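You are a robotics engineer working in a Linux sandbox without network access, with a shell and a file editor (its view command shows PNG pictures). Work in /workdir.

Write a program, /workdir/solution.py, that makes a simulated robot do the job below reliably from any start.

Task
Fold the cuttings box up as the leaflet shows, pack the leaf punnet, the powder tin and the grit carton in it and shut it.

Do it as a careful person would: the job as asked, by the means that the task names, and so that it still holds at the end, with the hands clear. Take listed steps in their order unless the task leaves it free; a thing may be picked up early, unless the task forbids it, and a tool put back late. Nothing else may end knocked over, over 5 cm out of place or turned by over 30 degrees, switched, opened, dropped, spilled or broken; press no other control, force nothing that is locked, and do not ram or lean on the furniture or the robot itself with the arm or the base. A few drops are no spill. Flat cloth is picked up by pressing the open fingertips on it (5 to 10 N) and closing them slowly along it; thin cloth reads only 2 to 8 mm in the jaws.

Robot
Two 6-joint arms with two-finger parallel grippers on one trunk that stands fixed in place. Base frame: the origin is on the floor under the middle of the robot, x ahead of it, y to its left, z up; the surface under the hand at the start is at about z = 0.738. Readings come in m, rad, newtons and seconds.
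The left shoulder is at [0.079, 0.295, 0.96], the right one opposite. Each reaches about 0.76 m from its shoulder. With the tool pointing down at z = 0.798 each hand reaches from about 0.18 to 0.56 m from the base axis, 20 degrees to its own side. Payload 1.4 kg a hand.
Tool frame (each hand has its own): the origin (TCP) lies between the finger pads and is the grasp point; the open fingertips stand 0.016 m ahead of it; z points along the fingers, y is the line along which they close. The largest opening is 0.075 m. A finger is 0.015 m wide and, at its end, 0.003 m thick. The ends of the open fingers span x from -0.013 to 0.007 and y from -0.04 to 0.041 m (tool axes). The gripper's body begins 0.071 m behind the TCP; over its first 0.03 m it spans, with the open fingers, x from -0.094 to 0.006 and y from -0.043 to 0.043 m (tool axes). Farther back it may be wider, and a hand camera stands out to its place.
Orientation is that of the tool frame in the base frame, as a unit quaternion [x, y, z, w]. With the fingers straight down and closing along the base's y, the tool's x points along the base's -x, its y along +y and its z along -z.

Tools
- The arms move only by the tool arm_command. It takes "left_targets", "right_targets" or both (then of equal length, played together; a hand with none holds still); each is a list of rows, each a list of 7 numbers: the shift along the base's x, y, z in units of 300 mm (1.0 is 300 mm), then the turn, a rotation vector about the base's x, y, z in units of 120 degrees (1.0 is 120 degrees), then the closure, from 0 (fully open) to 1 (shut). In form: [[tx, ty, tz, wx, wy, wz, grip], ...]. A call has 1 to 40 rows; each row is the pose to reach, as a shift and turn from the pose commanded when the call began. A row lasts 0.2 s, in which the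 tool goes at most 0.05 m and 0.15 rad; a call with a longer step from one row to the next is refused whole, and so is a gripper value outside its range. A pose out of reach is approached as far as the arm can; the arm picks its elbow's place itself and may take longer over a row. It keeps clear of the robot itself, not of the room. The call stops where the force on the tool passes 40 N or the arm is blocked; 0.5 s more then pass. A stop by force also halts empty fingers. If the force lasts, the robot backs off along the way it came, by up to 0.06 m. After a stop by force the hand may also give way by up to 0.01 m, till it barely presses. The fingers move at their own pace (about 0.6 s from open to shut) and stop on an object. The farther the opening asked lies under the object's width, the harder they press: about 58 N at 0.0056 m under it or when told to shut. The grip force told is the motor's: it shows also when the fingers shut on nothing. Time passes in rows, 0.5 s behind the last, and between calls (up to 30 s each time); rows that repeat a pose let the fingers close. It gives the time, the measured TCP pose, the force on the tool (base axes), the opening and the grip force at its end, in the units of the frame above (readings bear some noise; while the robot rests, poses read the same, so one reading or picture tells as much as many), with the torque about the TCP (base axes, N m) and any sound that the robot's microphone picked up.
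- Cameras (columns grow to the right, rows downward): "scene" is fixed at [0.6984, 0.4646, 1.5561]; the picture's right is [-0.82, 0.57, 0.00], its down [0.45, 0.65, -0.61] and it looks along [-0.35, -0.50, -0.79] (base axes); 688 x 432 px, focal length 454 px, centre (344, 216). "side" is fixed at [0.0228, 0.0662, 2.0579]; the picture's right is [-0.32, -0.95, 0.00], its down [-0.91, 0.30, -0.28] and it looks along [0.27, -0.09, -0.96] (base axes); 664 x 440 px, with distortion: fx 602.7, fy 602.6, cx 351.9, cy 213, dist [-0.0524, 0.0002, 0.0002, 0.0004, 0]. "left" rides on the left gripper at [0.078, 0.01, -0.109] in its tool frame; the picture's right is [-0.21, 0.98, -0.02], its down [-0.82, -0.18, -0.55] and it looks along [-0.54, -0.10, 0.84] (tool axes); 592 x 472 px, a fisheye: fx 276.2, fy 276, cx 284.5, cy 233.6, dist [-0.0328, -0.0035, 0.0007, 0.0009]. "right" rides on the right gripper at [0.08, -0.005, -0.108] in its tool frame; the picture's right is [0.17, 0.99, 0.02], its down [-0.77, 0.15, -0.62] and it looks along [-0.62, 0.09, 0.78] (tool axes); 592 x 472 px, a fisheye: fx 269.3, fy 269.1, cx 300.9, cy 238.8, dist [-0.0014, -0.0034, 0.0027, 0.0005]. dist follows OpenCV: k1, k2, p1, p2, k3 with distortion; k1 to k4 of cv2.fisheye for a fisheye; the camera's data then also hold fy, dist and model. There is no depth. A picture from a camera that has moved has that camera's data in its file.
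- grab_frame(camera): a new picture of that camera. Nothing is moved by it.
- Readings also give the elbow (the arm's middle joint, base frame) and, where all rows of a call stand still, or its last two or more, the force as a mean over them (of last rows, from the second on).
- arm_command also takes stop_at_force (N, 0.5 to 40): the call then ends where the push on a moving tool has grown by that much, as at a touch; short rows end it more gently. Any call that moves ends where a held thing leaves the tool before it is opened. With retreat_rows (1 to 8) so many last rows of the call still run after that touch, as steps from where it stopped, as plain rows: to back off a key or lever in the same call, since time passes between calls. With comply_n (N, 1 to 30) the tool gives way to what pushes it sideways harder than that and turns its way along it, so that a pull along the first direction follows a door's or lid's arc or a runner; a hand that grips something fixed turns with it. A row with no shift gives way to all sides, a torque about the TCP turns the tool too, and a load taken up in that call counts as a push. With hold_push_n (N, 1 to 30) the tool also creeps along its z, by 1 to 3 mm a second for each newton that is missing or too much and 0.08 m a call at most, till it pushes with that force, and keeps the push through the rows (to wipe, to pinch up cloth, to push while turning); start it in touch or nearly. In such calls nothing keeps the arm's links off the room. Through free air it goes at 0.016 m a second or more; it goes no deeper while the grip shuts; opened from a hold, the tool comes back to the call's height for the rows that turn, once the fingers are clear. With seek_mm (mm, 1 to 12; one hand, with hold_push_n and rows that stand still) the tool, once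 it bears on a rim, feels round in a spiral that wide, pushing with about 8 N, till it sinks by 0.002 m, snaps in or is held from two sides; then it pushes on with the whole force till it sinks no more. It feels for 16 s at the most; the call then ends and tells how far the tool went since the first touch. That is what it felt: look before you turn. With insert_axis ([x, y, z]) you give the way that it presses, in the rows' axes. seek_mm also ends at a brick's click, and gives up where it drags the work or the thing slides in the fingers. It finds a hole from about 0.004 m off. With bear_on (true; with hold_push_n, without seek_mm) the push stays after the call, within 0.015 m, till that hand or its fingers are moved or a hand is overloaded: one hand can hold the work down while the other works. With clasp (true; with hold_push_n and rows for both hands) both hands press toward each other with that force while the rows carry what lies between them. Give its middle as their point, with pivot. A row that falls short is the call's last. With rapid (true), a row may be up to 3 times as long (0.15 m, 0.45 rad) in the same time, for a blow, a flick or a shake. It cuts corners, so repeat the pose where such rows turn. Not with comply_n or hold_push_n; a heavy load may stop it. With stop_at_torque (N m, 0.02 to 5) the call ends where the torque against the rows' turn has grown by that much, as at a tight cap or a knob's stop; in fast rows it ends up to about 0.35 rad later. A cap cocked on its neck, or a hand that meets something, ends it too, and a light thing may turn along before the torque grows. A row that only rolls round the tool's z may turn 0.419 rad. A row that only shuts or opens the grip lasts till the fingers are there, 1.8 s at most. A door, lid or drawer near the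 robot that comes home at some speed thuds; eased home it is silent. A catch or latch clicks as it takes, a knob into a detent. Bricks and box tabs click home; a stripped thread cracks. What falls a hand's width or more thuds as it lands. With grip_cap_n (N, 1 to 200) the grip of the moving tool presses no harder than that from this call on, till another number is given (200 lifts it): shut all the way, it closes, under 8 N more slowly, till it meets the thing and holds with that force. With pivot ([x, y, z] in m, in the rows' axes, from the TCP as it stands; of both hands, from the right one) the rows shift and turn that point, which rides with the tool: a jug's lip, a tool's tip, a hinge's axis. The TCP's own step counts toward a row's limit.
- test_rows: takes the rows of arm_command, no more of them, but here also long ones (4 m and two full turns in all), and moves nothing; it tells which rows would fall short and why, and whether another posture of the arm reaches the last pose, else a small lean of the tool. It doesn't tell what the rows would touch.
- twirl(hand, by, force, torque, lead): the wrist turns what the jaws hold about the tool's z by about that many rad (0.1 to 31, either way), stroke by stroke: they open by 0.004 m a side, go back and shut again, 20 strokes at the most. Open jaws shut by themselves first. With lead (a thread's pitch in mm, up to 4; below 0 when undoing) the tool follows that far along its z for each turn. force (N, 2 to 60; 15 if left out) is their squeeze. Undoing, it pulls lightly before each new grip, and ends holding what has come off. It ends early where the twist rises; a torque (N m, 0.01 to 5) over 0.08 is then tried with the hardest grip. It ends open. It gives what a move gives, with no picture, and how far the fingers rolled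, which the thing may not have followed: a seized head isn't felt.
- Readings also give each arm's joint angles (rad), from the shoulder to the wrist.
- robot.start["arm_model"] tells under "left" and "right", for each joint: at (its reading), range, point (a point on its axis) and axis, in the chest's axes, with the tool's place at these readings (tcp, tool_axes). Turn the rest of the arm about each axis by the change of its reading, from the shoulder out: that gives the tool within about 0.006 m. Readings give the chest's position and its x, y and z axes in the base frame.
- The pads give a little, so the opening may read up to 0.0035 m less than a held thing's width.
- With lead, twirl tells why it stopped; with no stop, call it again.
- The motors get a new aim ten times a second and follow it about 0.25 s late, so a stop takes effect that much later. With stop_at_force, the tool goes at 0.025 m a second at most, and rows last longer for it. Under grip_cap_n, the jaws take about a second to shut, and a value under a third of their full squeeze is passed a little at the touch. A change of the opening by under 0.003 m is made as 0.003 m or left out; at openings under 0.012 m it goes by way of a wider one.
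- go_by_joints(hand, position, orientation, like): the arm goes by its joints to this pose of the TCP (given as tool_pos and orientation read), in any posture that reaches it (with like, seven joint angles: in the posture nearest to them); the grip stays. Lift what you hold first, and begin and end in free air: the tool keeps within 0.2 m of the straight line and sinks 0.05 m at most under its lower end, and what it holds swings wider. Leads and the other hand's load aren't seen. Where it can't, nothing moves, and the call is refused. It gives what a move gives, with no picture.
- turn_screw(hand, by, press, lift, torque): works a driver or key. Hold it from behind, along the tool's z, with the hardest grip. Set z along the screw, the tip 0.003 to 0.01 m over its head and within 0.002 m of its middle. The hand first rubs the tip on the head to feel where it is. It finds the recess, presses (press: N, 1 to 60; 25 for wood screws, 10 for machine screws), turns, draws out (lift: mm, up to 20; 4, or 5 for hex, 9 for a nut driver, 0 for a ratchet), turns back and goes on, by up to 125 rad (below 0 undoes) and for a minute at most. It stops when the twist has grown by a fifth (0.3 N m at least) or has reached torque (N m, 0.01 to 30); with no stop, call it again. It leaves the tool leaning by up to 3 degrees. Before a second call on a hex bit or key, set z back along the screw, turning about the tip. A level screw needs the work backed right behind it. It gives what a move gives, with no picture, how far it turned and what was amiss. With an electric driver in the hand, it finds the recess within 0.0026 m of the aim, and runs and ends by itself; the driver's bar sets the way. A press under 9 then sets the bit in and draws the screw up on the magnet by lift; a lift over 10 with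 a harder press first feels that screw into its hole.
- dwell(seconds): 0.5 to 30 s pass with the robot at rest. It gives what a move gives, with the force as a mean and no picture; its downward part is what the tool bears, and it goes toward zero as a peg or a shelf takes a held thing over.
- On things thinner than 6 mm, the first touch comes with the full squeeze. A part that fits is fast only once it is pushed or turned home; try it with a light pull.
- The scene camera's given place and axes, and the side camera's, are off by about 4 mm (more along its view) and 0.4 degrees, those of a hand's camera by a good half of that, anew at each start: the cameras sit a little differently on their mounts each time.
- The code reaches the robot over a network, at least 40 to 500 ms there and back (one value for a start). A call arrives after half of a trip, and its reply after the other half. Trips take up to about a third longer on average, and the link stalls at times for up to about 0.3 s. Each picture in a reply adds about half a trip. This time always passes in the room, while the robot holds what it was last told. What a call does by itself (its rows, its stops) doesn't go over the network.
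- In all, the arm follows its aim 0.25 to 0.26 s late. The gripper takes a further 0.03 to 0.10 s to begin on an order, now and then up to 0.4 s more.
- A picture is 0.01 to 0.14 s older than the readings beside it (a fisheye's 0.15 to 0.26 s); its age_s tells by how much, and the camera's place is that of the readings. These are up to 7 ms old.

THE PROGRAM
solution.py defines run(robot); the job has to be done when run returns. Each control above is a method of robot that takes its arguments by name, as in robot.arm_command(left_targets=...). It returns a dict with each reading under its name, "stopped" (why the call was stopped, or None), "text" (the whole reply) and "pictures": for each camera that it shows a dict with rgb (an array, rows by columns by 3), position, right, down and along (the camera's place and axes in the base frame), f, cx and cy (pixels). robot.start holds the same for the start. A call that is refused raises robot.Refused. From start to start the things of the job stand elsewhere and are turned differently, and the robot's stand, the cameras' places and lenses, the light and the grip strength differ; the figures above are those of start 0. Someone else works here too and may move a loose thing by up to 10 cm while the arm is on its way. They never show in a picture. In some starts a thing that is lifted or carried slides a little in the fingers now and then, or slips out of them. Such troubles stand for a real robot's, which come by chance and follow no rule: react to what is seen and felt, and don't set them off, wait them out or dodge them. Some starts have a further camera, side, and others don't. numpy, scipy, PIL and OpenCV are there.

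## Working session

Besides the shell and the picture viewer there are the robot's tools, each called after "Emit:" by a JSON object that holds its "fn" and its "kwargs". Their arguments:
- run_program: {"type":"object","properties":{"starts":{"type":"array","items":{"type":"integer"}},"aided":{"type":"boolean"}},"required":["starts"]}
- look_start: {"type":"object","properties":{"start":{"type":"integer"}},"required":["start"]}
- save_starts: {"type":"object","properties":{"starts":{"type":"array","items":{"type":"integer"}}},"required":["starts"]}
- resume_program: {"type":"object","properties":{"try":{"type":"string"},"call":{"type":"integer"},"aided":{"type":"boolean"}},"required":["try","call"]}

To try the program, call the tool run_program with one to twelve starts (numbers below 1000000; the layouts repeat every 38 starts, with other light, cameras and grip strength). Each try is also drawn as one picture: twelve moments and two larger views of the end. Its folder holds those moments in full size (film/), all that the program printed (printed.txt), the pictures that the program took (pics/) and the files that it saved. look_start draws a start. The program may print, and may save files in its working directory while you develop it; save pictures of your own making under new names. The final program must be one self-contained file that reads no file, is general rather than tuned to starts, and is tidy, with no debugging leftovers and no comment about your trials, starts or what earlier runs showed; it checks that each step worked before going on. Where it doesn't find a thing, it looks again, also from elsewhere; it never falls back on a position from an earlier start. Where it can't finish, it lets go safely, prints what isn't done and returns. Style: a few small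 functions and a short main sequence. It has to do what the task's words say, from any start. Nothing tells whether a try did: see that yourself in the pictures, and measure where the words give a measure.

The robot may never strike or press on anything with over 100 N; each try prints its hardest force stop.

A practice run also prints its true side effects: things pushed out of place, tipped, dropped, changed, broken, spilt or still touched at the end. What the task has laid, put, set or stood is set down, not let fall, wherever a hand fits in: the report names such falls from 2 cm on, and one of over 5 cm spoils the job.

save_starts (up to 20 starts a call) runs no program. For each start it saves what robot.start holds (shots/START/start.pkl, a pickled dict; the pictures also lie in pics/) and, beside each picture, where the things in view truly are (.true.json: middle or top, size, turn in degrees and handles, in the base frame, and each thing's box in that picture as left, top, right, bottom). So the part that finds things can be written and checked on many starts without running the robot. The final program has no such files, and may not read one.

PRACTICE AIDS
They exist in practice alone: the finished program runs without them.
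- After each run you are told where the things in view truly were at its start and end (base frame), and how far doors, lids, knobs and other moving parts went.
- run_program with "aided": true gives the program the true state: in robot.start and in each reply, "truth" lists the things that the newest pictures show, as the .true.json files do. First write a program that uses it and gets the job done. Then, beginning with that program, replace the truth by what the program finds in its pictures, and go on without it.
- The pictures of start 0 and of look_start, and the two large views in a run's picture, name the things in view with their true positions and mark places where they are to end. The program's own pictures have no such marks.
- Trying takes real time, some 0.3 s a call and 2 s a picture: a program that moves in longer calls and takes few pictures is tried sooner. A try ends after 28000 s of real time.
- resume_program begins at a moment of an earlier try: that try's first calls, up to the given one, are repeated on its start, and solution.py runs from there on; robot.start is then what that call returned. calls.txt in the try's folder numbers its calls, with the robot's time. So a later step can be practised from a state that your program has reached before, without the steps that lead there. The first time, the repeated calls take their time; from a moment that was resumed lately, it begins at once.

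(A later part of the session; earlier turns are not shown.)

```bash
cd /workdir; cat w/p/1_geo.py w/p/2_arm.py w/p/3_see.py w/p/4_things.py
```

```text
"""Folds the cuttings box from its blank, packs the three things in it and shuts it.

Lengths are in mm, forces in N, joint angles in rad and all other angles in degrees. The room frame is the
robot's base frame with z = 0 on the table. The box frame has its origin under the middle of the box's floor,
y toward the lid and x toward the robot; it is left-handed where the lid lies to the robot's left.
"""
import re
from collections import namedtuple
from contextlib import suppress

import cv2
import numpy as np
from numpy.linalg import inv, norm
from scipy.optimize import least_squares, lsq_linear
from scipy.spatial.transform import Rotation

X, Y, Z = np.eye(3)
ROOM = np.eye(4)


class Failed(Exception):
    """A step could not be done."""


# ---------------------------------------------------------------- geometry

def unit(v):
    return v / (norm(v, axis=-1, keepdims=True) + 1e-12)


def rotation(vector):
    return cv2.Rodrigues(np.asarray(vector, float))[0]


def turn(axis, degrees):
    return rotation(axis * np.radians(degrees))


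def pose(place=(0, 0, 0), axes=np.eye(3)):
    result = np.eye(4)
    result[:3, :3], result[:3, 3] = axes, place
    return result


def flat_pose(x, y, yaw):
    return pose((x, y, 0), turn(Z, yaw))


def apply(frame, points):
    return np.asarray(points) @ frame[:3, :3].T + frame[:3, 3]


def gap(a, b):
    """The shift and the rotation vector that lead from pose a to pose b."""
    return np.r_[b[:3, 3] - a[:3, 3], Rotation.from_matrix(b[:3, :3] @ a[:3, :3].T).as_rotvec()]


def moved(a, by):
    return pose(a[:3, 3] + by[:3], rotation(by[3:]) @ a[:3, :3])


def aim(roll, tilt=0, heading=90):
    """Tool axes: fingers down, the hand's back toward roll, then the fingers leant by tilt toward heading."""
    return turn(turn(Z, heading) @ -Y, tilt) @ turn(Z, roll) @ np.diag([-1., 1, -1])


def nearest(angle, to, period=180):
    return (angle - to + period / 2) % period - period / 2 + to


# ---------------------------------------------------------------- the box

Panel = namedtuple('Panel', 'parent crease axis outline')


def whole(half):
    return half + [(-x, y) for x, y in half[::-1]]


def side_panels(s):
    """The panels on the near (s = 1) or the far (s = -1) side."""
    def outline(*corners):
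        return [(s * x, y) for x, y in corners][::s]
    return {
        ('side', s): Panel('floor', 81.5 * s * X, -s * Y, outline((81.5, -66), (132.6, -66), (132.6, 66), (81.5, 66))),
        ('ear', s, -1): Panel(('side', s), -66 * Y, -X,
                              outline((84.5, -125.6), (120.5, -125.6), (130.5, -107), (130.5, -66), (84.5, -66))),
        ('ear', s, 1): Panel(('side', s), 66 * Y, X,
                             outline((84.5, 66), (130.5, 66), (130.5, 105), (120.5, 124), (84.5, 124))),
        ('wing', s): Panel('lid', 77 * s * X, -s * Y,
                           outline((77, 125), (94, 133), (104, 145), (120, 173), (120, 225), (77, 241)))}


PANELS = {
    'floor': Panel(None, 0 * Y, X, whole([(81.5, -69), (81.5, 69)])),
    'front': Panel('floor', -69 * Y, -X, whole([(83, -120.2), (83, -69)])),
    'top': Panel('front', -120.2 * Y, -X, whole([(79, -127), (79, -120.2)])),
    'inner': Panel('top', -127 * Y, -X,
                   whole([(28, -175.6), (30, -178.7), (60, -178.7), (62, -175.6), (75.5, -175.6), (79, -127)])),
    'back': Panel('floor', 69 * Y, X, whole([(81.5, 69), (81.5, 120)])),
    'lid': Panel('back', 120 * Y, X, whole([(77, 120), (77, 248)])),
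    'flap': Panel('lid', 248 * Y, X, whole([(72, 248), (60.5, 291)])),
    **side_panels(1), **side_panels(-1)}
HALF_CARD = 1.5
PLACE = ('x', 'y', 'yaw')


def flat_box(x, y, yaw):
    """A box is a dict of its place and of the angle of each crease."""
    return {'x': x, 'y': y, 'yaw': yaw, **dict.fromkeys(PANELS, 0)}


def box_frame(box):
    frame = flat_pose(box['x'], box['y'], box['yaw'])
    return frame @ np.diag([1 if frame[0, 0] < 0 else -1, 1, 1, 1])


def panel_frames(box):
    frames = {None: box_frame(box) @ pose(HALF_CARD * Z)}
    for name, (parent, crease, axis, _) in PANELS.items():
        axes = turn(axis, box[name])
        frames[name] = frames[parent] @ pose(crease - axes @ crease, axes)
    return [frames[name] for name in PANELS]


def rim(outline, spacing=4):
    """Points along an outline, each with its outward direction."""
    corners = np.c_[outline, np.zeros(len(outline))]
    return np.array([(a + t * (b - a), np.cross(unit(b - a), Z)) for a, b in zip(corners, np.roll(corners, -1, 0))
                     for t in np.linspace(0, 1, 2 * int(1 + norm(b - a) / spacing), endpoint=False)[1::2]])


RIMS = [rim(panel.outline) for panel in PANELS.values()]
RIM_ENDS = np.cumsum([len(r) for r in RIMS])[:-1]


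def box_edges(box):
    """For points on all panels' edges: their place, the way out of the panel, and the panel's normal."""
    return np.concatenate([(apply(f, r[:, 0]), r[:, 1] @ f[:3, :3].T, np.tile(f[:3, 2], (len(r), 1)))
                           for f, r in zip(panel_frames(box), RIMS)], axis=1)


# ---------------------------------------------------------------- the arms

JOINTS = [0, 1, 3, 4, 5, 6]
TIP = np.array([-0.5, 0, 15.8])
GIVE = 1 / np.array([80, 80, 80, 10, 10, 10])
FRICTION = np.array([2.8, 6, 5, 2.5, 2.5, 2.5]) / 1000
WRIST_LAG = np.array([0, 0, 0, .09, .09, .09])
JOINT_MARGIN = np.array([.03, .03, .35, .03, .03, .03])
LINK_WEIGHTS = np.array([12.8, 8.8, 4.4, 3.4, 5.9])
TABLE_GUESS, MOST_TRIM = 738, .18
# An arm's errors, as they are in the mean and how much they vary: joint zeros, sag per N m, its foot, its camera.
USUAL_ERRORS = np.array([[0, 0, .007, 0, 0, 0], [0, .0012, .0005, .011, .016, 0], [0, 0, 0, 0, -.02, 0], [0] * 6])
ERROR_SIZES = np.array([[.01, .01, .012, .045, .045, .045], [.0001, .0005, .0005, .004, .007, .001],
                        [1.5, 1.5, 12, .008, .008, .004], [2.3, 2.3, 2.5, .004, .004, .004]])


class Arm:
    """The kinematics of one arm, with the errors that part its readings from its true pose."""

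    def __init__(self, start, name):
        model, chest = start['arm_model'][name], np.array(start['chest position'])
        self.name, self.side = name, 1 if name == 'left' else -1
        self.zero, self.range = np.array(model['at'])[JOINTS], np.array(model['range'])[JOINTS].T
        self.points = 1000 * (np.array(model['point'])[JOINTS] + chest)
        self.axes = unit(np.array(model['axis'])[JOINTS])
        self.home = pose(1000 * (model['tcp'] + chest), Rotation.from_matrix(model['tool_axes']).as_matrix().T)
        self.note(start)
        self.middle, self.sliding = self.reach(pose(self.points[0] + 270 * X, aim(0)), self.q, 0), np.zeros(6)
        self.sent, self.in_step = self.read, True
        self.assume(USUAL_ERRORS)
        self.restart()

    def assume(self, errors):
        """Sets the errors, and the trim by which the readings still give the tool's place in the middle posture."""
        self.errors, self.trim = errors, np.zeros(6)
        self.foot = pose(self.points[0], rotation(errors[2, 3:])) @ pose(-self.points[0])
        self.trim[:3] = gap(self.tool(self.middle), self.chain(self.middle)[0])[:3]
        self.foot = pose(errors[2, :3] - TABLE_GUESS * Z) @ self.foot

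    def note(self, reply):
        self.read = pose(1000 * np.array(reply[self.name + '_tool_pos']),
                         Rotation.from_quat(reply[self.name + '_orientation']).as_matrix())
        self.q = self.reach(self.read, np.array(reply[self.name + '_joint angles'])[JOINTS], margin=-.2)
        self.width = 1000 * reply[self.name + '_width']

    def restart(self):
        """Takes the measured state as the commanded one."""
        self.q_goal, self.goal = self.q, self.tip()
        self.push, self.opening, self.last_row = np.zeros(3), self.width, (self.q, 0, self.width)

    def chain(self, q):
        """The tool's pose, and a point and the axis of each joint."""
        frame, points, axes = np.eye(4), [], []
        for point, axis, angle in zip(self.points, self.axes, q - self.zero):
            points.append(apply(frame, point))
            axes.append(frame[:3, :3] @ axis)
            spin = rotation(axis * angle)
            frame = frame @ pose(point - spin @ point, spin)
        return frame @ self.home, np.array(points), np.array(axes)

    def jacobian(self, q, at=0 * Z):
        tool, points, axes = self.chain(q)
        return np.c_[np.cross(axes, apply(tool, at) - points), axes].T

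    def load(self, q):
        """The torque of the arm's own weight on each joint, in N m."""
        tool, points, axes = self.chain(q)
        centres = np.r_[(points[1:4] + points[2:5]) / 2, [points[5], apply(tool, (-44, 0, -90))]]
        levers = np.cross(axes[:, None], centres - points[:, None])[..., 2]
        return -np.triu(levers, -1) @ LINK_WEIGHTS / 1000

    def bend(self, q):
        """How far the joints truly stand from their readings."""
        trim = np.linalg.solve(self.jacobian(q), self.trim)
        return self.errors[0] + self.errors[1] * self.load(q) + trim / max(1, abs(trim).max() / MOST_TRIM)

    def tool(self, q):
        return self.foot @ self.chain(q + self.bend(q))[0]

    def tip(self):
        return self.tool(self.q) @ pose(TIP)

    def reach(self, goal, q, margin, bend=0):
        """Joint angles for a pose; near the joints' limits the tool leans rather than missing its place."""
        low, high = self.range[0] + margin - np.minimum(bend, 0), self.range[1] - margin - np.maximum(bend, 0)
        q, weight = np.clip(q, low, high), np.diag([1, 1, 1, 16, 16, 16])
        for _ in range(30):
            bounds = np.maximum(low - q, -.3) - 1e-9, np.minimum(high - q, .3) + 1e-9
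            miss = gap(self.chain(q + bend)[0], goal)
            change = lsq_linear(weight @ self.jacobian(q + bend), weight @ miss, bounds, 'bvls').x
            q = q + change
            if abs(change).max() < 1e-4:
                break
        return q

    def solve(self, tip, q):
        return self.reach(inv(self.foot) @ tip @ pose(-TIP), q, JOINT_MARGIN, self.bend(q))

    def row(self, goal, push, at):
        """The joint aims that bring the soft arm to goal and press there, their change, and the opening."""
        q = self.solve(goal, self.q_goal)
        change = q - self.q_goal
        self.goal, self.q_goal, self.push = goal, q, push
        self.sliding = np.clip(self.sliding + change / .002, -1, 1)
        aims = q + push @ self.jacobian(q, TIP + at)[:3] / 1000 * (GIVE + self.errors[1]) + FRICTION * self.sliding
        self.last_row = aims, 0, self.opening
        return aims, change, self.opening

    def eased(self, rows):
        """The rows, after some more that lead gently from the present posture to the first of them."""
        return [(q, 0, rows[0][2]) for q in np.linspace(self.q, rows[0][0], 6)] + rows

    def targets(self, rows):
        """Turns rows into those of arm_command, leading the wrist by its lag."""
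        first, result = self.sent, []
        for i, (q, change, opening) in enumerate(rows):
            if i + 1 < len(rows):
                q = q + WRIST_LAG * (change + rows[i + 1][1]) / .4
            self.sent = self.chain(self.reach(self.chain(q)[0], q, .012))[0]
            result.append([*gap(first, self.sent) / np.repeat([300, np.radians(120)], 3),
                           np.clip(1 - opening / 75, 0, 1)])
        return np.array(result)


# ---------------------------------------------------------------- seeing

UNSEEN, TABLE, CARD, PUNNET, CARTON, TIN = range(6)
Sight = namedtuple('Sight', 'view camera weight')


def sample(image, pixels, method=cv2.INTER_NEAREST):
    return cv2.remap(image, pixels.astype(np.float32), None, method)


def block(xs, ys, zs):
    return np.stack(np.meshgrid(xs, ys, zs), -1).reshape(-1, 3)


def gripper_parts(width):
    """Corners of the gripper's convex parts in the tool frame."""
    half = width / 2
    finger = np.r_[block((-8, 7), (half, half + 4), [17]), block((-45, 7), (half, half + 22), [-38]),
                   block((-80, 7), (half, half + 27), [-65])]
    return [finger, finger * (1, -1, 1), block((-94, 8), np.linspace(-1, 1, 5) * max(50, half + 30), (-64, -95)),
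            block((-80, 0), (-40, 40), (-80, -140))]


def sort_pixels(rgb, clipped):
    """The kind of each pixel of a white-balanced picture. What is of no other kind may be the punnet."""
    red, yellow = np.moveaxis(-np.diff(np.log(rgb)), -1, 0)
    dark = rgb.max(-1) < 24
    greens = red[~dark & (red < -.09) & (red > -.4)]
    usual = np.median(greens) if len(greens) else -.2
    green = (red < .62 * usual) & (red > usual - .13)
    even = rgb[..., 1] * cv2.blur(1. * green, (61, 61)) < 1.15 * cv2.blur(green * rgb[..., 1], (61, 61))
    rules = {UNSEEN: dark, TABLE: green & even, TIN: (red > .4) & (red > yellow),
             CARTON: (yellow > .55) & (rgb[..., 0] > 90) | (yellow > .38) & (rgb[..., 1] - rgb[..., 2] > 58),
             CARD: (red > .02) & (red + yellow > .17) | clipped & (yellow > .09)}
    return np.uint8(np.select(list(rules.values()), list(rules), PUNNET))


def table_top(kinds):
    """The convex region that the table spans."""
    table = cv2.morphologyEx(np.uint8(kinds == TABLE), cv2.MORPH_OPEN, np.ones((15, 15)))
    return cv2.fillConvexPoly(table, cv2.convexHull(cv2.findNonZero(table)), 1) if table.any() else table


class View:
    """A picture of a hand's camera, with its pixels sorted by their colour against the gripper's grey."""

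    def __init__(self, picture, arm):
        self.lens, self.arm, self.q = picture, arm, arm.q
        axes = Rotation.from_matrix(np.c_[picture['right'], picture['down'], picture['along']]).as_matrix()
        self.mount = inv(arm.read) @ pose(1000 * np.array(picture['position']), axes)
        self.camera = self.expected()
        rgb = cv2.GaussianBlur(picture['rgb'].astype(np.float32), (0, 0), .8)
        grey = sample(rgb, self.project(block([0], range(-22, 23, 2), range(-90, -70, 2)), self.mount)[None])[0] + 8
        clipped = rgb[..., 0] > 240
        rgb = (rgb + 8) / np.median(grey / grey[:, 1:2], axis=0)
        self.redness = rgb[..., 0] - rgb[..., 1]
        self.kinds = sort_pixels(rgb, clipped)
        for part in gripper_parts(arm.width):
            cv2.fillConvexPoly(self.kinds, cv2.convexHull(self.project(part, self.mount).astype(np.int32)), UNSEEN)
        self.evidence = table_top(self.kinds) * (np.float32(self.kinds == CARD) - (self.kinds == TABLE))

    def expected(self):
        """The camera's pose by the arm's model."""
        return self.arm.tool(self.q) @ self.mount @ moved(ROOM, self.arm.errors[3])

    def project(self, points, camera=None):
        lens = self.lens
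        local = apply(inv(self.camera if camera is None else camera), points)
        off = norm(local[..., :2], axis=-1) + 1e-9
        angle = np.minimum(np.arctan2(off, local[..., 2]), 1.4)
        scale = angle * np.polyval([*lens['dist'][::-1], 1], angle ** 2) / off
        return local[..., :2] * scale[..., None] * (lens['f'], lens['fy']) + (lens['cx'], lens['cy'])

    def silhouette(self, points):
        mask = np.zeros_like(self.kinds)
        for outline in np.split(np.int32(16 * self.project(points)), RIM_ENDS):
            cv2.fillPoly(mask, [outline], 1, shift=4)
        return mask

    def trace(self, box, reach):
        """Seeks the box's outline within reach pixels; returns how far given edges lie from what was found."""
        points, outward, normal = box_edges(box)
        pixels = self.project(points)
        across = unit(self.project(points + np.cross(normal, outward)) - pixels)[:, ::-1] * (1, -1)
        across *= np.sign(np.sum((self.project(points + outward) - pixels) * across, 1, keepdims=True))
        face = HALF_CARD * np.sign(np.sum((self.project(points + normal) - pixels) * across, 1, keepdims=True))
        hidden = sample(self.silhouette(points), pixels[:, None] + np.c_[[2, 6]] * across[:, None]).any(1)
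        lines = self.project(points + face * normal)[:, None]
        lines = lines + np.arange(-reach - 5, reach + 5.1, .25)[:, None] * across[:, None]
        kinds, level = sample(self.kinds, lines), sample(self.redness, lines, cv2.INTER_CUBIC)
        step = (level[:, 16:-24] - level[:, 24:-16]) * (kinds[:, 8:-32] == CARD) * (kinds[:, 40:] == TABLE)
        keep = np.flatnonzero(~hidden & (step.max(1) > .2 * np.ptp(level, axis=1)))
        found = lines[keep, step[keep].argmax(1) + 20]

        def misfit(edges, camera=None):
            return np.sum((self.project((edges[0] + face * edges[2])[keep], camera) - found) * across[keep], 1)
        return misfit


def match(box, views):
    """How well the box covers the card and spares the table in these views."""
    points = box_edges(box)[0]
    return sum(view.evidence[view.silhouette(points) > 0].sum() for view in views)


def search(box, views, names, steps):
    """Changes the named values of the box by ever smaller steps for as long as it matches better."""
    best = match(box, views)
    for step in steps:
        before = None
        while best != before:
            before = best
            for name, change in ((n, s * step / (3 if n == 'yaw' else 1)) for n in names for s in (1, -1)):
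                trial = {**box, name: box[name] + change}
                if (score := match(trial, views)) > best:
                    best, box = score, trial
    return box


def find_blank(views):
    guesses = [search(flat_box(420, 0, yaw), views, PLACE, (60, 24)) for yaw in range(0, 360, 45)]
    guesses = sorted(guesses, key=lambda box: match(box, views))[-4:]
    best = max((search(box, views, PLACE, (12, 6)) for box in guesses), key=lambda box: match(box, views))
    reverse = flat_box(*apply(box_frame(best), (0, 112, 0))[:2], best['yaw'] + 180)
    return max(best, search(reverse, views, PLACE, (24, 12, 6)), key=lambda box: match(box, views))


def fit_box(box, views, spread):
    """Fits the values named in spread to the box's outline; spread tells how far each may be off."""
    names, sizes = list(spread), np.array(list(spread.values()))
    first, x = np.array([box[name] for name in names], float), np.zeros(len(names))

    def state(x):
        return {**box, **dict(zip(names, first + sizes * x))}

    def misfit(x):
        edges = box_edges(state(x))
        return np.concatenate([x] + [trace(edges) / 2 for trace in traces])

    for reach in (12, 8, 5, 3):
        traces = [view.trace(state(x), reach) for view in views]
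        x = least_squares(misfit, x, loss='soft_l1', f_scale=reach / 8, ftol=1e-3).x
    return state(x), np.sum(abs(misfit(x)[len(x):]) < 1)


def sight(view, blank):
    """Where a view's camera stood against the flat blank, and how surely; None if it shows too little of it."""
    blank = search(blank, [view], PLACE, (12, 6, 3))
    edges = box_edges(blank)
    for reach in (20, 12, 8, 4, 3):
        trace = view.trace(blank, reach)
        fit = least_squares(lambda x: np.r_[x / np.repeat([10, .04], 3), trace(edges, view.camera @ moved(ROOM, x))],
                            np.zeros(6), x_scale=np.repeat([1, .004], 3), loss='cauchy', f_scale=reach / 4, ftol=1e-4)
        view.camera = view.camera @ moved(ROOM, fit.x)
    if np.sum(abs(fit.fun) < 1) < max(80, .75 * len(fit.fun)):
        return None
    spread = 2 * inv(fit.jac.T @ fit.jac) + np.diag(np.repeat([.4, .002], 3) ** 2)
    return Sight(view, inv(flat_pose(*map(blank.get, PLACE))) @ view.camera, inv(np.linalg.cholesky(spread)))


def calibrate(arms, series):
    """Sets the arms' errors from series of (the blank, sights of it there); returns the blank at its last place."""
    def misfit(x):
        for arm, errors in zip(arms, x[:48].reshape(2, 4, 6)):
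            arm.assume(USUAL_ERRORS + errors * ERROR_SIZES)
        return np.concatenate([x[:48]] + [s.weight @ gap(ROOM, inv(flat_pose(*place) @ s.camera) @ s.view.expected())
                                          for place, (_, sights) in zip(x[48:].reshape(-1, 3), series) for s in sights])

    x = np.r_[np.zeros(48), [blank[name] for blank, _ in series for name in PLACE]]
    for scale in (30, 1.5):
        x = least_squares(misfit, x, loss='soft_l1', f_scale=scale, ftol=1e-3).x
    misfit(x)
    return flat_box(*x[-3:])


# ---------------------------------------------------------------- the table and the things on it

Thing = namedtuple('Thing', 'place heading length width')
NAMES = {PUNNET: 'leaf punnet', CARTON: 'grit carton', TIN: 'powder tin'}
USUAL_SIZES = {PUNNET: (70, 50), CARTON: (65, 42), TIN: (45, 45)}
THING_HEIGHT = 21
CELL = 2
GRID = np.stack(np.meshgrid(range(100, 800, CELL), range(-720, 720, CELL), [0], indexing='ij'), -1)[:, :, 0]


def cells(points):
    return np.int32((np.asarray(points) - GRID[0, 0])[..., :2] / CELL + .5)


def disc(diameter):
    return cv2.getStructuringElement(cv2.MORPH_ELLIPSE, (diameter // CELL | 1,) * 2)


def clearance(free):
    return CELL * cv2.distanceTransform(np.uint8(free), cv2.DIST_L2, 5)


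def top_view(views, height):
    """What the views show at each cell of GRID at this height; near views count most."""
    points, votes = GRID + height * Z, np.zeros(GRID.shape[:2] + (TIN + 1,))
    for view in views:
        weights = norm(points - view.camera[:3, 3], axis=-1, keepdims=True) ** -6
        votes += weights * (sample(view.kinds, view.project(points))[..., None] == range(TIN + 1))
    votes[..., UNSEEN] = 0
    return votes.argmax(-1)


def find_things(views):
    """The best blob for each kind of thing: of its colour and size, and with table or card all round it."""
    tops, feet = top_view(views, THING_HEIGHT), top_view(views, 3)
    found = {}
    for kind, usual in USUAL_SIZES.items():
        top, foot = (cv2.morphologyEx(np.uint8(level == kind), cv2.MORPH_CLOSE, disc(14)) for level in (tops, feet))
        count, blobs = cv2.connectedComponents(cv2.morphologyEx(top & foot & table_top(feet), cv2.MORPH_OPEN, disc(18)))
        least = .75
        for blob in (np.uint8(blobs == i) for i in range(1, count)):
            middle, size, heading = cv2.minAreaRect(np.float32(GRID[blob > 0][:, :2]))
            length, width = np.sort(size)[::-1] + CELL
            around = tops[cv2.dilate(blob, disc(30)) > cv2.dilate(blob, disc(20))]
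            doubt = abs(np.log(np.divide((length, width), usual))).sum() + 1 - np.isin(around, (TABLE, CARD)).mean()
            if doubt < least:
                least, found[kind] = doubt, Thing(np.r_[middle, 0], heading + 90 * (size[0] < size[1]), length, width)
    return found
```

```bash
cd /workdir; cat w/p/5_move.py w/p/5z_carry.py w/p/6_ready.py
```

```text
# ---------------------------------------------------------------- moving and looking

# A pose on a hand's way: the tool's point `at` (from the shut fingertips) is at `place` and presses with `push`.
Way = namedtuple('Way', 'place axes opening push at seconds', defaults=(None, 0 * Z, 0 * Z, 0))
ROW_TIME, MOST_ROWS = .2, 40


class Stopped(Failed):
    """A move was cut short."""


def stay(way, seconds):
    return way._replace(seconds=seconds)


def expect_height(arm, lowest, highest):
    """Stops where the fingers have sunk or are held up too far, since the card is then not as it should be."""
    if not lowest < arm.tip()[2, 3] - arm.goal[2, 3] < highest:
        raise Stopped('the card did not give as it should')


class Job:
    """The robot and what it knows of the box and the things. `fore` is the arm at the box's front."""

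    def __init__(self, robot):
        self.robot, self.arms = robot, [Arm(robot.start, name) for name in ('left', 'right')]
        self.box, self.things, self.series, self.clicks = flat_box(380, 45, 180), {}, [], 0

    @property
    def frame(self):
        return box_frame(self.box)

    @property
    def fore(self):
        return self.arms[int(self.frame[1, 1] > 0)]

    @property
    def rear(self):
        return self.arms[int(self.frame[1, 1] <= 0)]

    def go(self, arm, *ways, **options):
        self.move({arm: ways}, **options)

    def both(self, *pairs, **options):
        self.move(dict(zip((self.fore, self.rear), zip(*pairs))), **options)

    def move(self, paths, frame=None, speed=120, spin=35, **options):
        """Leads arms together through their ways, which are in the box frame unless another is given."""
        frame = self.frame if frame is None else frame
        mirror = np.diag([1, np.sign(np.linalg.det(frame)), 1, 1])
        rows = {arm: [] for arm in paths}
        for ways in zip(*paths.values()):
            legs, times = [], [ROW_TIME]
            for arm, way in zip(paths, ways):
                at, push = apply(mirror, way.at), frame[:3, :3] @ way.push
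                first = arm.goal @ pose(at)
                change = gap(first, frame @ pose(way.place, way.axes) @ mirror)
                legs.append((arm, at, first, change, arm.push, push))
                times += [way.seconds, norm(change[:3]) / speed, np.degrees(norm(change[3:])) / spin,
                          norm(push - arm.push) / 20]
                if way.opening not in (None, arm.opening):
                    times.append(.4 + abs(way.opening - arm.opening) / 45)
                    arm.opening = way.opening
            count = int(np.ceil(max(times) / ROW_TIME - 1e-6))
            for arm, at, first, change, before, push in legs:
                rows[arm] += [arm.row(moved(first, t * change) @ pose(-at), before + t * (push - before), at)
                              for t in np.arange(1, count + 1) / count]
        self.play(rows, options)

    def play(self, rows, options):
        for i in range(0, max(map(len, rows.values())), MOST_ROWS):
            self.send({arm: rows[arm][i:i + MOST_ROWS] for arm in rows}, options)

    def send(self, rows, options):
        """Plays rows. Where card merely leaves the jaws the robot stops too; then both arms go on as they were."""
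        targets = {arm.name + '_targets': arm.targets(rows[arm]) for arm in rows}
        strides = [norm(np.diff(t[:, :6], axis=0, prepend=0).reshape(-1, 2, 3), axis=2) for t in targets.values()]
        reply = self.robot.arm_command(**{name: t.tolist() for name, t in targets.items()},
                                       rapid=bool(np.any(np.concatenate(strides) > (.16, .069))), **options)
        self.clicks += reply['text'].count('click')
        for arm in self.arms:
            arm.note(reply)
        why = reply['stopped']
        lost = [arm for arm in self.arms if why or f'{arm.name} hand out of reach' in reply['text']]
        for arm in lost:
            arm.sent, arm.in_step = arm.read, False
        if why and 'left the tool' in why:
            done = int(re.search(r'\d+', why + ' 1').group()) - 1
            rest = {arm: rows[arm][done:] + rows[arm][-1:] for arm in rows}
            count = max(map(len, rest.values()))
            self.play({arm: arm.eased(rest.get(arm, [arm.last_row] * count)) for arm in self.arms}, {})
        elif lost:
            for arm in lost:
                arm.restart()
            raise Stopped(why or 'a pose was out of reach')

    def settle(self, arm):
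        """A stop leaves the commanded pose unknown; in free air this sets it anew."""
        with suppress(self.robot.Refused):
            reply = self.robot.go_by_joints(hand=arm.name, position=(arm.sent[:3, 3] / 1000).tolist(),
                                            orientation=Rotation.from_matrix(arm.sent[:3, :3]).as_quat().tolist(),
                                            like=np.insert(arm.q, 2, 0).tolist())
            arm.note(reply)
            arm.in_step = not reply['stopped']

    def rise(self, *arms, height=80, loosen=0):
        """Takes the push off these hands, opens them by `loosen`, and lifts them straight up."""
        paths = {}
        for arm in arms:
            place, axes = arm.goal[:3, 3], arm.goal[:3, :3]
            paths[arm] = (Way(place, axes), Way(place, axes, min(75, arm.width + loosen) if loosen else None),
                          Way((*place[:2], max(height, place[2])), axes))
        self.move(paths, ROOM)
        for arm in arms:
            if not arm.in_step:
                self.settle(arm)

    def park(self, *arms):
        self.rise(*arms)
        self.move({arm: [Way((0, -210, 130), aim(150)) if arm is self.fore else Way((0, 310, 130), aim(210))]
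                   for arm in arms}, speed=200)

    def see(self, ways, frame=None):
        self.move({arm: (way, stay(way, .6)) for arm, way in ways.items()}, frame, speed=180)
        return [View(self.robot.grab_frame(camera=arm.name)['pictures'][arm.name], arm) for arm in ways]

    def see_box(self, height=130, aslant=False):
        self.rise(*self.arms, height=height - 30)
        rear = Way((0, 280, height - 70), aim(180, -40), 0) if aslant else Way((0, 225, height), aim(270), 0)
        return self.see({self.fore: Way((0, -75, height), aim(90), 0), self.rear: rear})

    def look(self, hoped, height=130):
        """Sees where the box is and how far the creases in `hoped` are folded, then parks both hands."""
        for extra in (0, 60):
            views = self.see_box(height + extra, aslant='lid' in hoped)
            box = search({**self.box, **hoped}, views, PLACE, (24, 12, 4))
            for name in [*hoped] * 2:
                box = max(({**box, name: angle} for angle in (box[name], *range(-42 if 'ear' in name else -6, 125, 6))),
                          key=lambda trial: match(trial, views) - 2 * abs(trial[name] - hoped[name]))
            box = search(box, views, PLACE, (4, 2))
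            spread = {**dict.fromkeys([*PANELS][1:], 2), **dict.fromkeys(hoped, 5), 'x': 5, 'y': 5, 'yaw': 2}
            box, fitted = fit_box(box, views, spread)
            if fitted > 120:
                self.box = box
                return self.park(*self.arms)
        raise Failed('the box cannot be made out')

    def until(self, done, act, hoped, what, height=130):
        """Acts and looks until done() holds."""
        for _ in range(8):
            try:
                act()
            except Stopped:
                self.rise(*self.arms, height=height, loosen=10)
            self.look(hoped, height)
            if done():
                return
        raise Failed(what)


# ---------------------------------------------------------------- carrying things

def bearing(arm, place):
    return np.degrees(np.arctan2(*(place - arm.points[0])[1::-1]))


def grasp_for(job, kind):
    """The arm that is nearer to a thing, and its tool axes for taking it across its width."""
    place, heading = job.things[kind][:2]
    arm = job.arms[int(place[1] < 0)]
    roll = bearing(arm, place) if kind == TIN else nearest(heading, bearing(arm, place))
    return arm, aim(roll, np.clip((290 - place[0]) / 4, 0, 16), 180)


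def pick(job, kind):
    """Looks at a thing from above and grips it; returns the arm."""
    for attempt in range(8):
        before = job.things[kind]
        arm, axes = grasp_for(job, kind)
        job.rise(*job.arms)
        job.move({a: [Way((360, 320 * a.side, 130), aim(-20 * a.side))] for a in job.arms}, ROOM, speed=200)
        job.go(arm, Way(before.place + 100 * Z, axes, 75), frame=ROOM, speed=180, grip_cap_n=200)
        thing = find_things(job.see({arm: Way(before.place + 70 * Z, axes)}, ROOM)).get(kind)
        job.things[kind] = thing or find_things(survey(job, 25 * (attempt % 3))).get(kind, before)
        if thing is None or norm(thing.place - before.place) > 20 or grasp_for(job, kind)[0] is not arm:
            continue
        axes = axes @ turn(Z, 0 if kind == TIN else nearest(before.heading - thing.heading, 0))
        job.go(arm, Way(thing.place + 45 * Z, axes, min(75, thing.width + 22)), Way(thing.place + 7 * Z, axes),
               frame=ROOM, speed=50)
        job.go(arm, Way(thing.place + 7 * Z, axes, 0, seconds=2.5), frame=ROOM, grip_cap_n=8)
        if abs(arm.width - thing.width) < 12 and arm.tip()[2, 3] < 14:
            return arm
        job.rise(arm, loosen=20)
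    raise Failed(f'the {NAMES[kind]} could not be picked up')


def set_down(job, arm, place, axes, frame=None):
    """Lowers what a hand holds and lets go of it; tells whether it came down all the way."""
    job.go(arm, Way(place + 22 * Z, axes), frame=frame)
    job.go(arm, Way(place, axes), Way(place, axes, None, -.7 * Z, seconds=.6), frame=frame, speed=25)
    if arm.tip()[2, 3] > place[2] + 9:
        return False
    job.go(arm, Way(place, axes, arm.width + 7, seconds=1.2), Way(place + 50 * Z, axes), frame=frame, speed=60)
    return True


def set_aside(job, kind, spot):
    """Moves a thing low over the table to a free spot."""
    for _ in range(4):
        arm = pick(job, kind)
        held, width = arm.tip(), arm.width
        place, swivel = held[:3, 3], bearing(arm, spot) - bearing(arm, held[:3, 3])
        end, axes = spot + place[2] * Z, turn(Z, swivel) @ held[:3, :3]
        job.go(arm, Way(place + 38 * Z, held[:3, :3]), Way(end + 38 * Z, axes), frame=ROOM, speed=100)
        kept = arm.width > width - 8
        set_down(job, arm, end, axes, ROOM)
        job.rise(arm, loosen=10)
        if kept:
            job.things[kind] = job.things[kind]._replace(place=spot, heading=job.things[kind].heading + swivel)
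            return
    raise Failed(f'the {NAMES[kind]} could not be set aside')


# ---------------------------------------------------------------- getting ready

MIDDLE = np.array([0, 30, 3.])


def survey(job, shift=0):
    """Pictures of the whole work area."""
    job.rise(*job.arms, height=120)
    return [view for x, y, tilt in ((330, 150, 0), (420, 150, 20), (420, 360, 20), (330, 360, 0))
            for view in job.see({arm: Way((x + shift / 2, arm.side * (y + shift), 200), aim(0, tilt, 0), 0)
                                 for arm in job.arms}, ROOM)]


def learn_arms(job, blank, views):
    """Finds the arms' errors and the blank's place from views of it; tells whether both hands saw enough of it."""
    sights = [s for s in (sight(view, blank) for view in views) if s]
    if any(sum(s.view.arm is arm for s in sights) < 2 for arm in job.arms):
        return False
    job.series.append((blank, sights))
    job.box = calibrate(job.arms, job.series)
    for view in views:
        view.camera = view.expected()
    return True


def look_round(job):
    """Finds the blank and the three things; returns a map of the table."""
    for shift in (0, 50, -30):
        views = survey(job, shift)
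        if learn_arms(job, find_blank(views), views):
            job.things.update(find_things(views))
            if len(job.things) == len(NAMES):
                return top_view(views, 0)
    raise Failed('the blank or one of the things was not found')


def work_place(job, ground):
    """Where the blank is best folded: across the robot's front, on the table and short of what stands behind."""
    band = np.isin(ground, (TABLE, CARD, CARTON, TIN)) & (table_top(ground) > 0)
    band |= norm(GRID - job.things[PUNNET].place, axis=-1) < 65
    band = cv2.morphologyEx(np.uint8(band), cv2.MORPH_CLOSE, disc(16))[:, abs(GRID[0, :, 1]) < 180].all(1)
    taken = GRID[~band, 0, 0]
    near, far = taken[taken < 400].max(initial=100), taken[taken > 480].min(initial=800)
    yaw = nearest(0, job.box['yaw'])
    return flat_box(np.clip(np.clip(378, near + 95, far - 155), 365, 412), -45 * np.cos(np.radians(yaw)), yaw)


def handy(places):
    """Whether an upright hand can take a thing there."""
    return (places[..., 0] > 290) & (np.hypot(places[..., 0] - 60, abs(places[..., 1]) - 300) < 450)


def make_room(job, ground, target):
    """Sets aside the things that lie in the blank's way or are awkward to reach."""
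    swept = np.zeros(ground.shape, np.uint8)
    ends = np.r_[box_edges(job.box)[0], box_edges(target)[0]]
    cv2.fillConvexPoly(swept, cv2.convexHull(cells(ends)[:, ::-1].copy()), 1)
    room = clearance(swept == 0)
    for kind in sorted(NAMES, key=lambda k: -abs(job.things[k].place[1])):
        place = job.things[kind].place
        if room[tuple(cells(place))] > job.things[kind].length / 2 + 35 and handy(place):
            continue
        side = np.sign(place[1])
        others = [norm(GRID - thing.place, axis=-1) - 45 for k, thing in job.things.items() if k != kind]
        ground[(norm(GRID - place, axis=-1) < 60) & (table_top(ground) > 0)] = TABLE
        table = cv2.morphologyEx(np.uint8(ground == TABLE), cv2.MORPH_CLOSE, disc(16))
        merit = np.min([clearance(table), room - 40, *others], axis=0).clip(max=60)
        merit -= norm(GRID - (380, 360 * side, 0), axis=-1) / 10 + 1000 * ~(handy(GRID + 15 * X) & handy(GRID - 15 * X))
        spot = GRID.reshape(-1, 3)[merit.argmax()]
        set_aside(job, kind, spot)


def drag(job, target):
    """Slides the blank toward target under one fingertip of each hand, aiming beyond it since the card trails."""
    first, last = apply(job.frame, MIDDLE), apply(box_frame(target), MIDDLE)
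    angle = target['yaw'] - job.box['yaw']
    angle = np.clip(1.2 * angle + np.clip(angle, -3.5, 3.5), -42, 42)

    def path(arm):
        spots = [first + t * (last - first) + turn(Z, angle * (t - .5)) @ Y * 105 * arm.side
                 for t in np.linspace(0, 1, 6)]
        axes = aim(-65 * arm.side, 20, -85 * arm.side)
        pulls = 2.5 * unit(np.gradient(spots, axis=0)) - 5 * Z
        return [Way(spots[0] + 60 * Z, axes, 0), Way(spots[0] + 14 * Z, axes), Way(spots[0], axes),
                Way(spots[0], axes, 0, -2 * Z, seconds=.6), Way(spots[0], axes, 0, -5 * Z, seconds=.4),
                *(Way(spot, axes, 0, pull) for spot, pull in zip(spots, pulls)),
                Way(spots[-1], axes, 0, pulls[-1], seconds=.4), Way(spots[-1], axes, 0, -2 * Z, seconds=.4),
                Way(spots[-1] + 15 * Z, axes)]

    job.move({arm: path(arm)[:2] for arm in job.arms}, ROOM)
    job.move({arm: path(arm)[2:] for arm in job.arms}, ROOM, speed=35)


def lay_out_blank(job):
    """Brings the blank to where both hands can work on it, and there learns the arms' errors closely."""
    ground = look_round(job)
    target = work_place(job, ground)
    make_room(job, ground, target)
    for _ in range(9):
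        views = job.see({arm: Way((400, 140 * arm.side, 170), aim(0, 8, 0), 0) for arm in job.arms}, ROOM)
        job.box = fit_box(find_blank(views), views, {'x': 10, 'y': 10, 'yaw': 4})[0]
        job.box['yaw'] = nearest(job.box['yaw'], target['yaw'], 360)
        if all(abs(job.box[name] - target[name]) < most for name, most in zip(PLACE, (7, 12, 3))):
            break
        drag(job, target)
    else:
        raise Failed('the blank could not be slid into reach')
    for _ in range(2):
        views = job.see_box()
        for arm, s, y0 in ((job.fore, 1, 0), (job.rear, -1, 130)):
            job.park(*job.arms)
            for x, y, z, roll, tilt in ((0, -110, 70, 0, 0), (-30, -110, 70, 0, 45), (-80, -90, 80, 50, 0),
                                        (-30, 40, 80, 0, 20), (-70, -30, 70, -45, 0), (-70, -60, 80, -90, 30),
                                        (70, -60, 80, -90, 30), (60, -20, 70, -90, 0)):
                views += job.see({arm: Way((x, y0 + s * y, z), aim(180 + s * roll, s * tilt))})
        if learn_arms(job, job.box, views):
            return job.look({})
    raise Failed('the blank cannot be made out')
```

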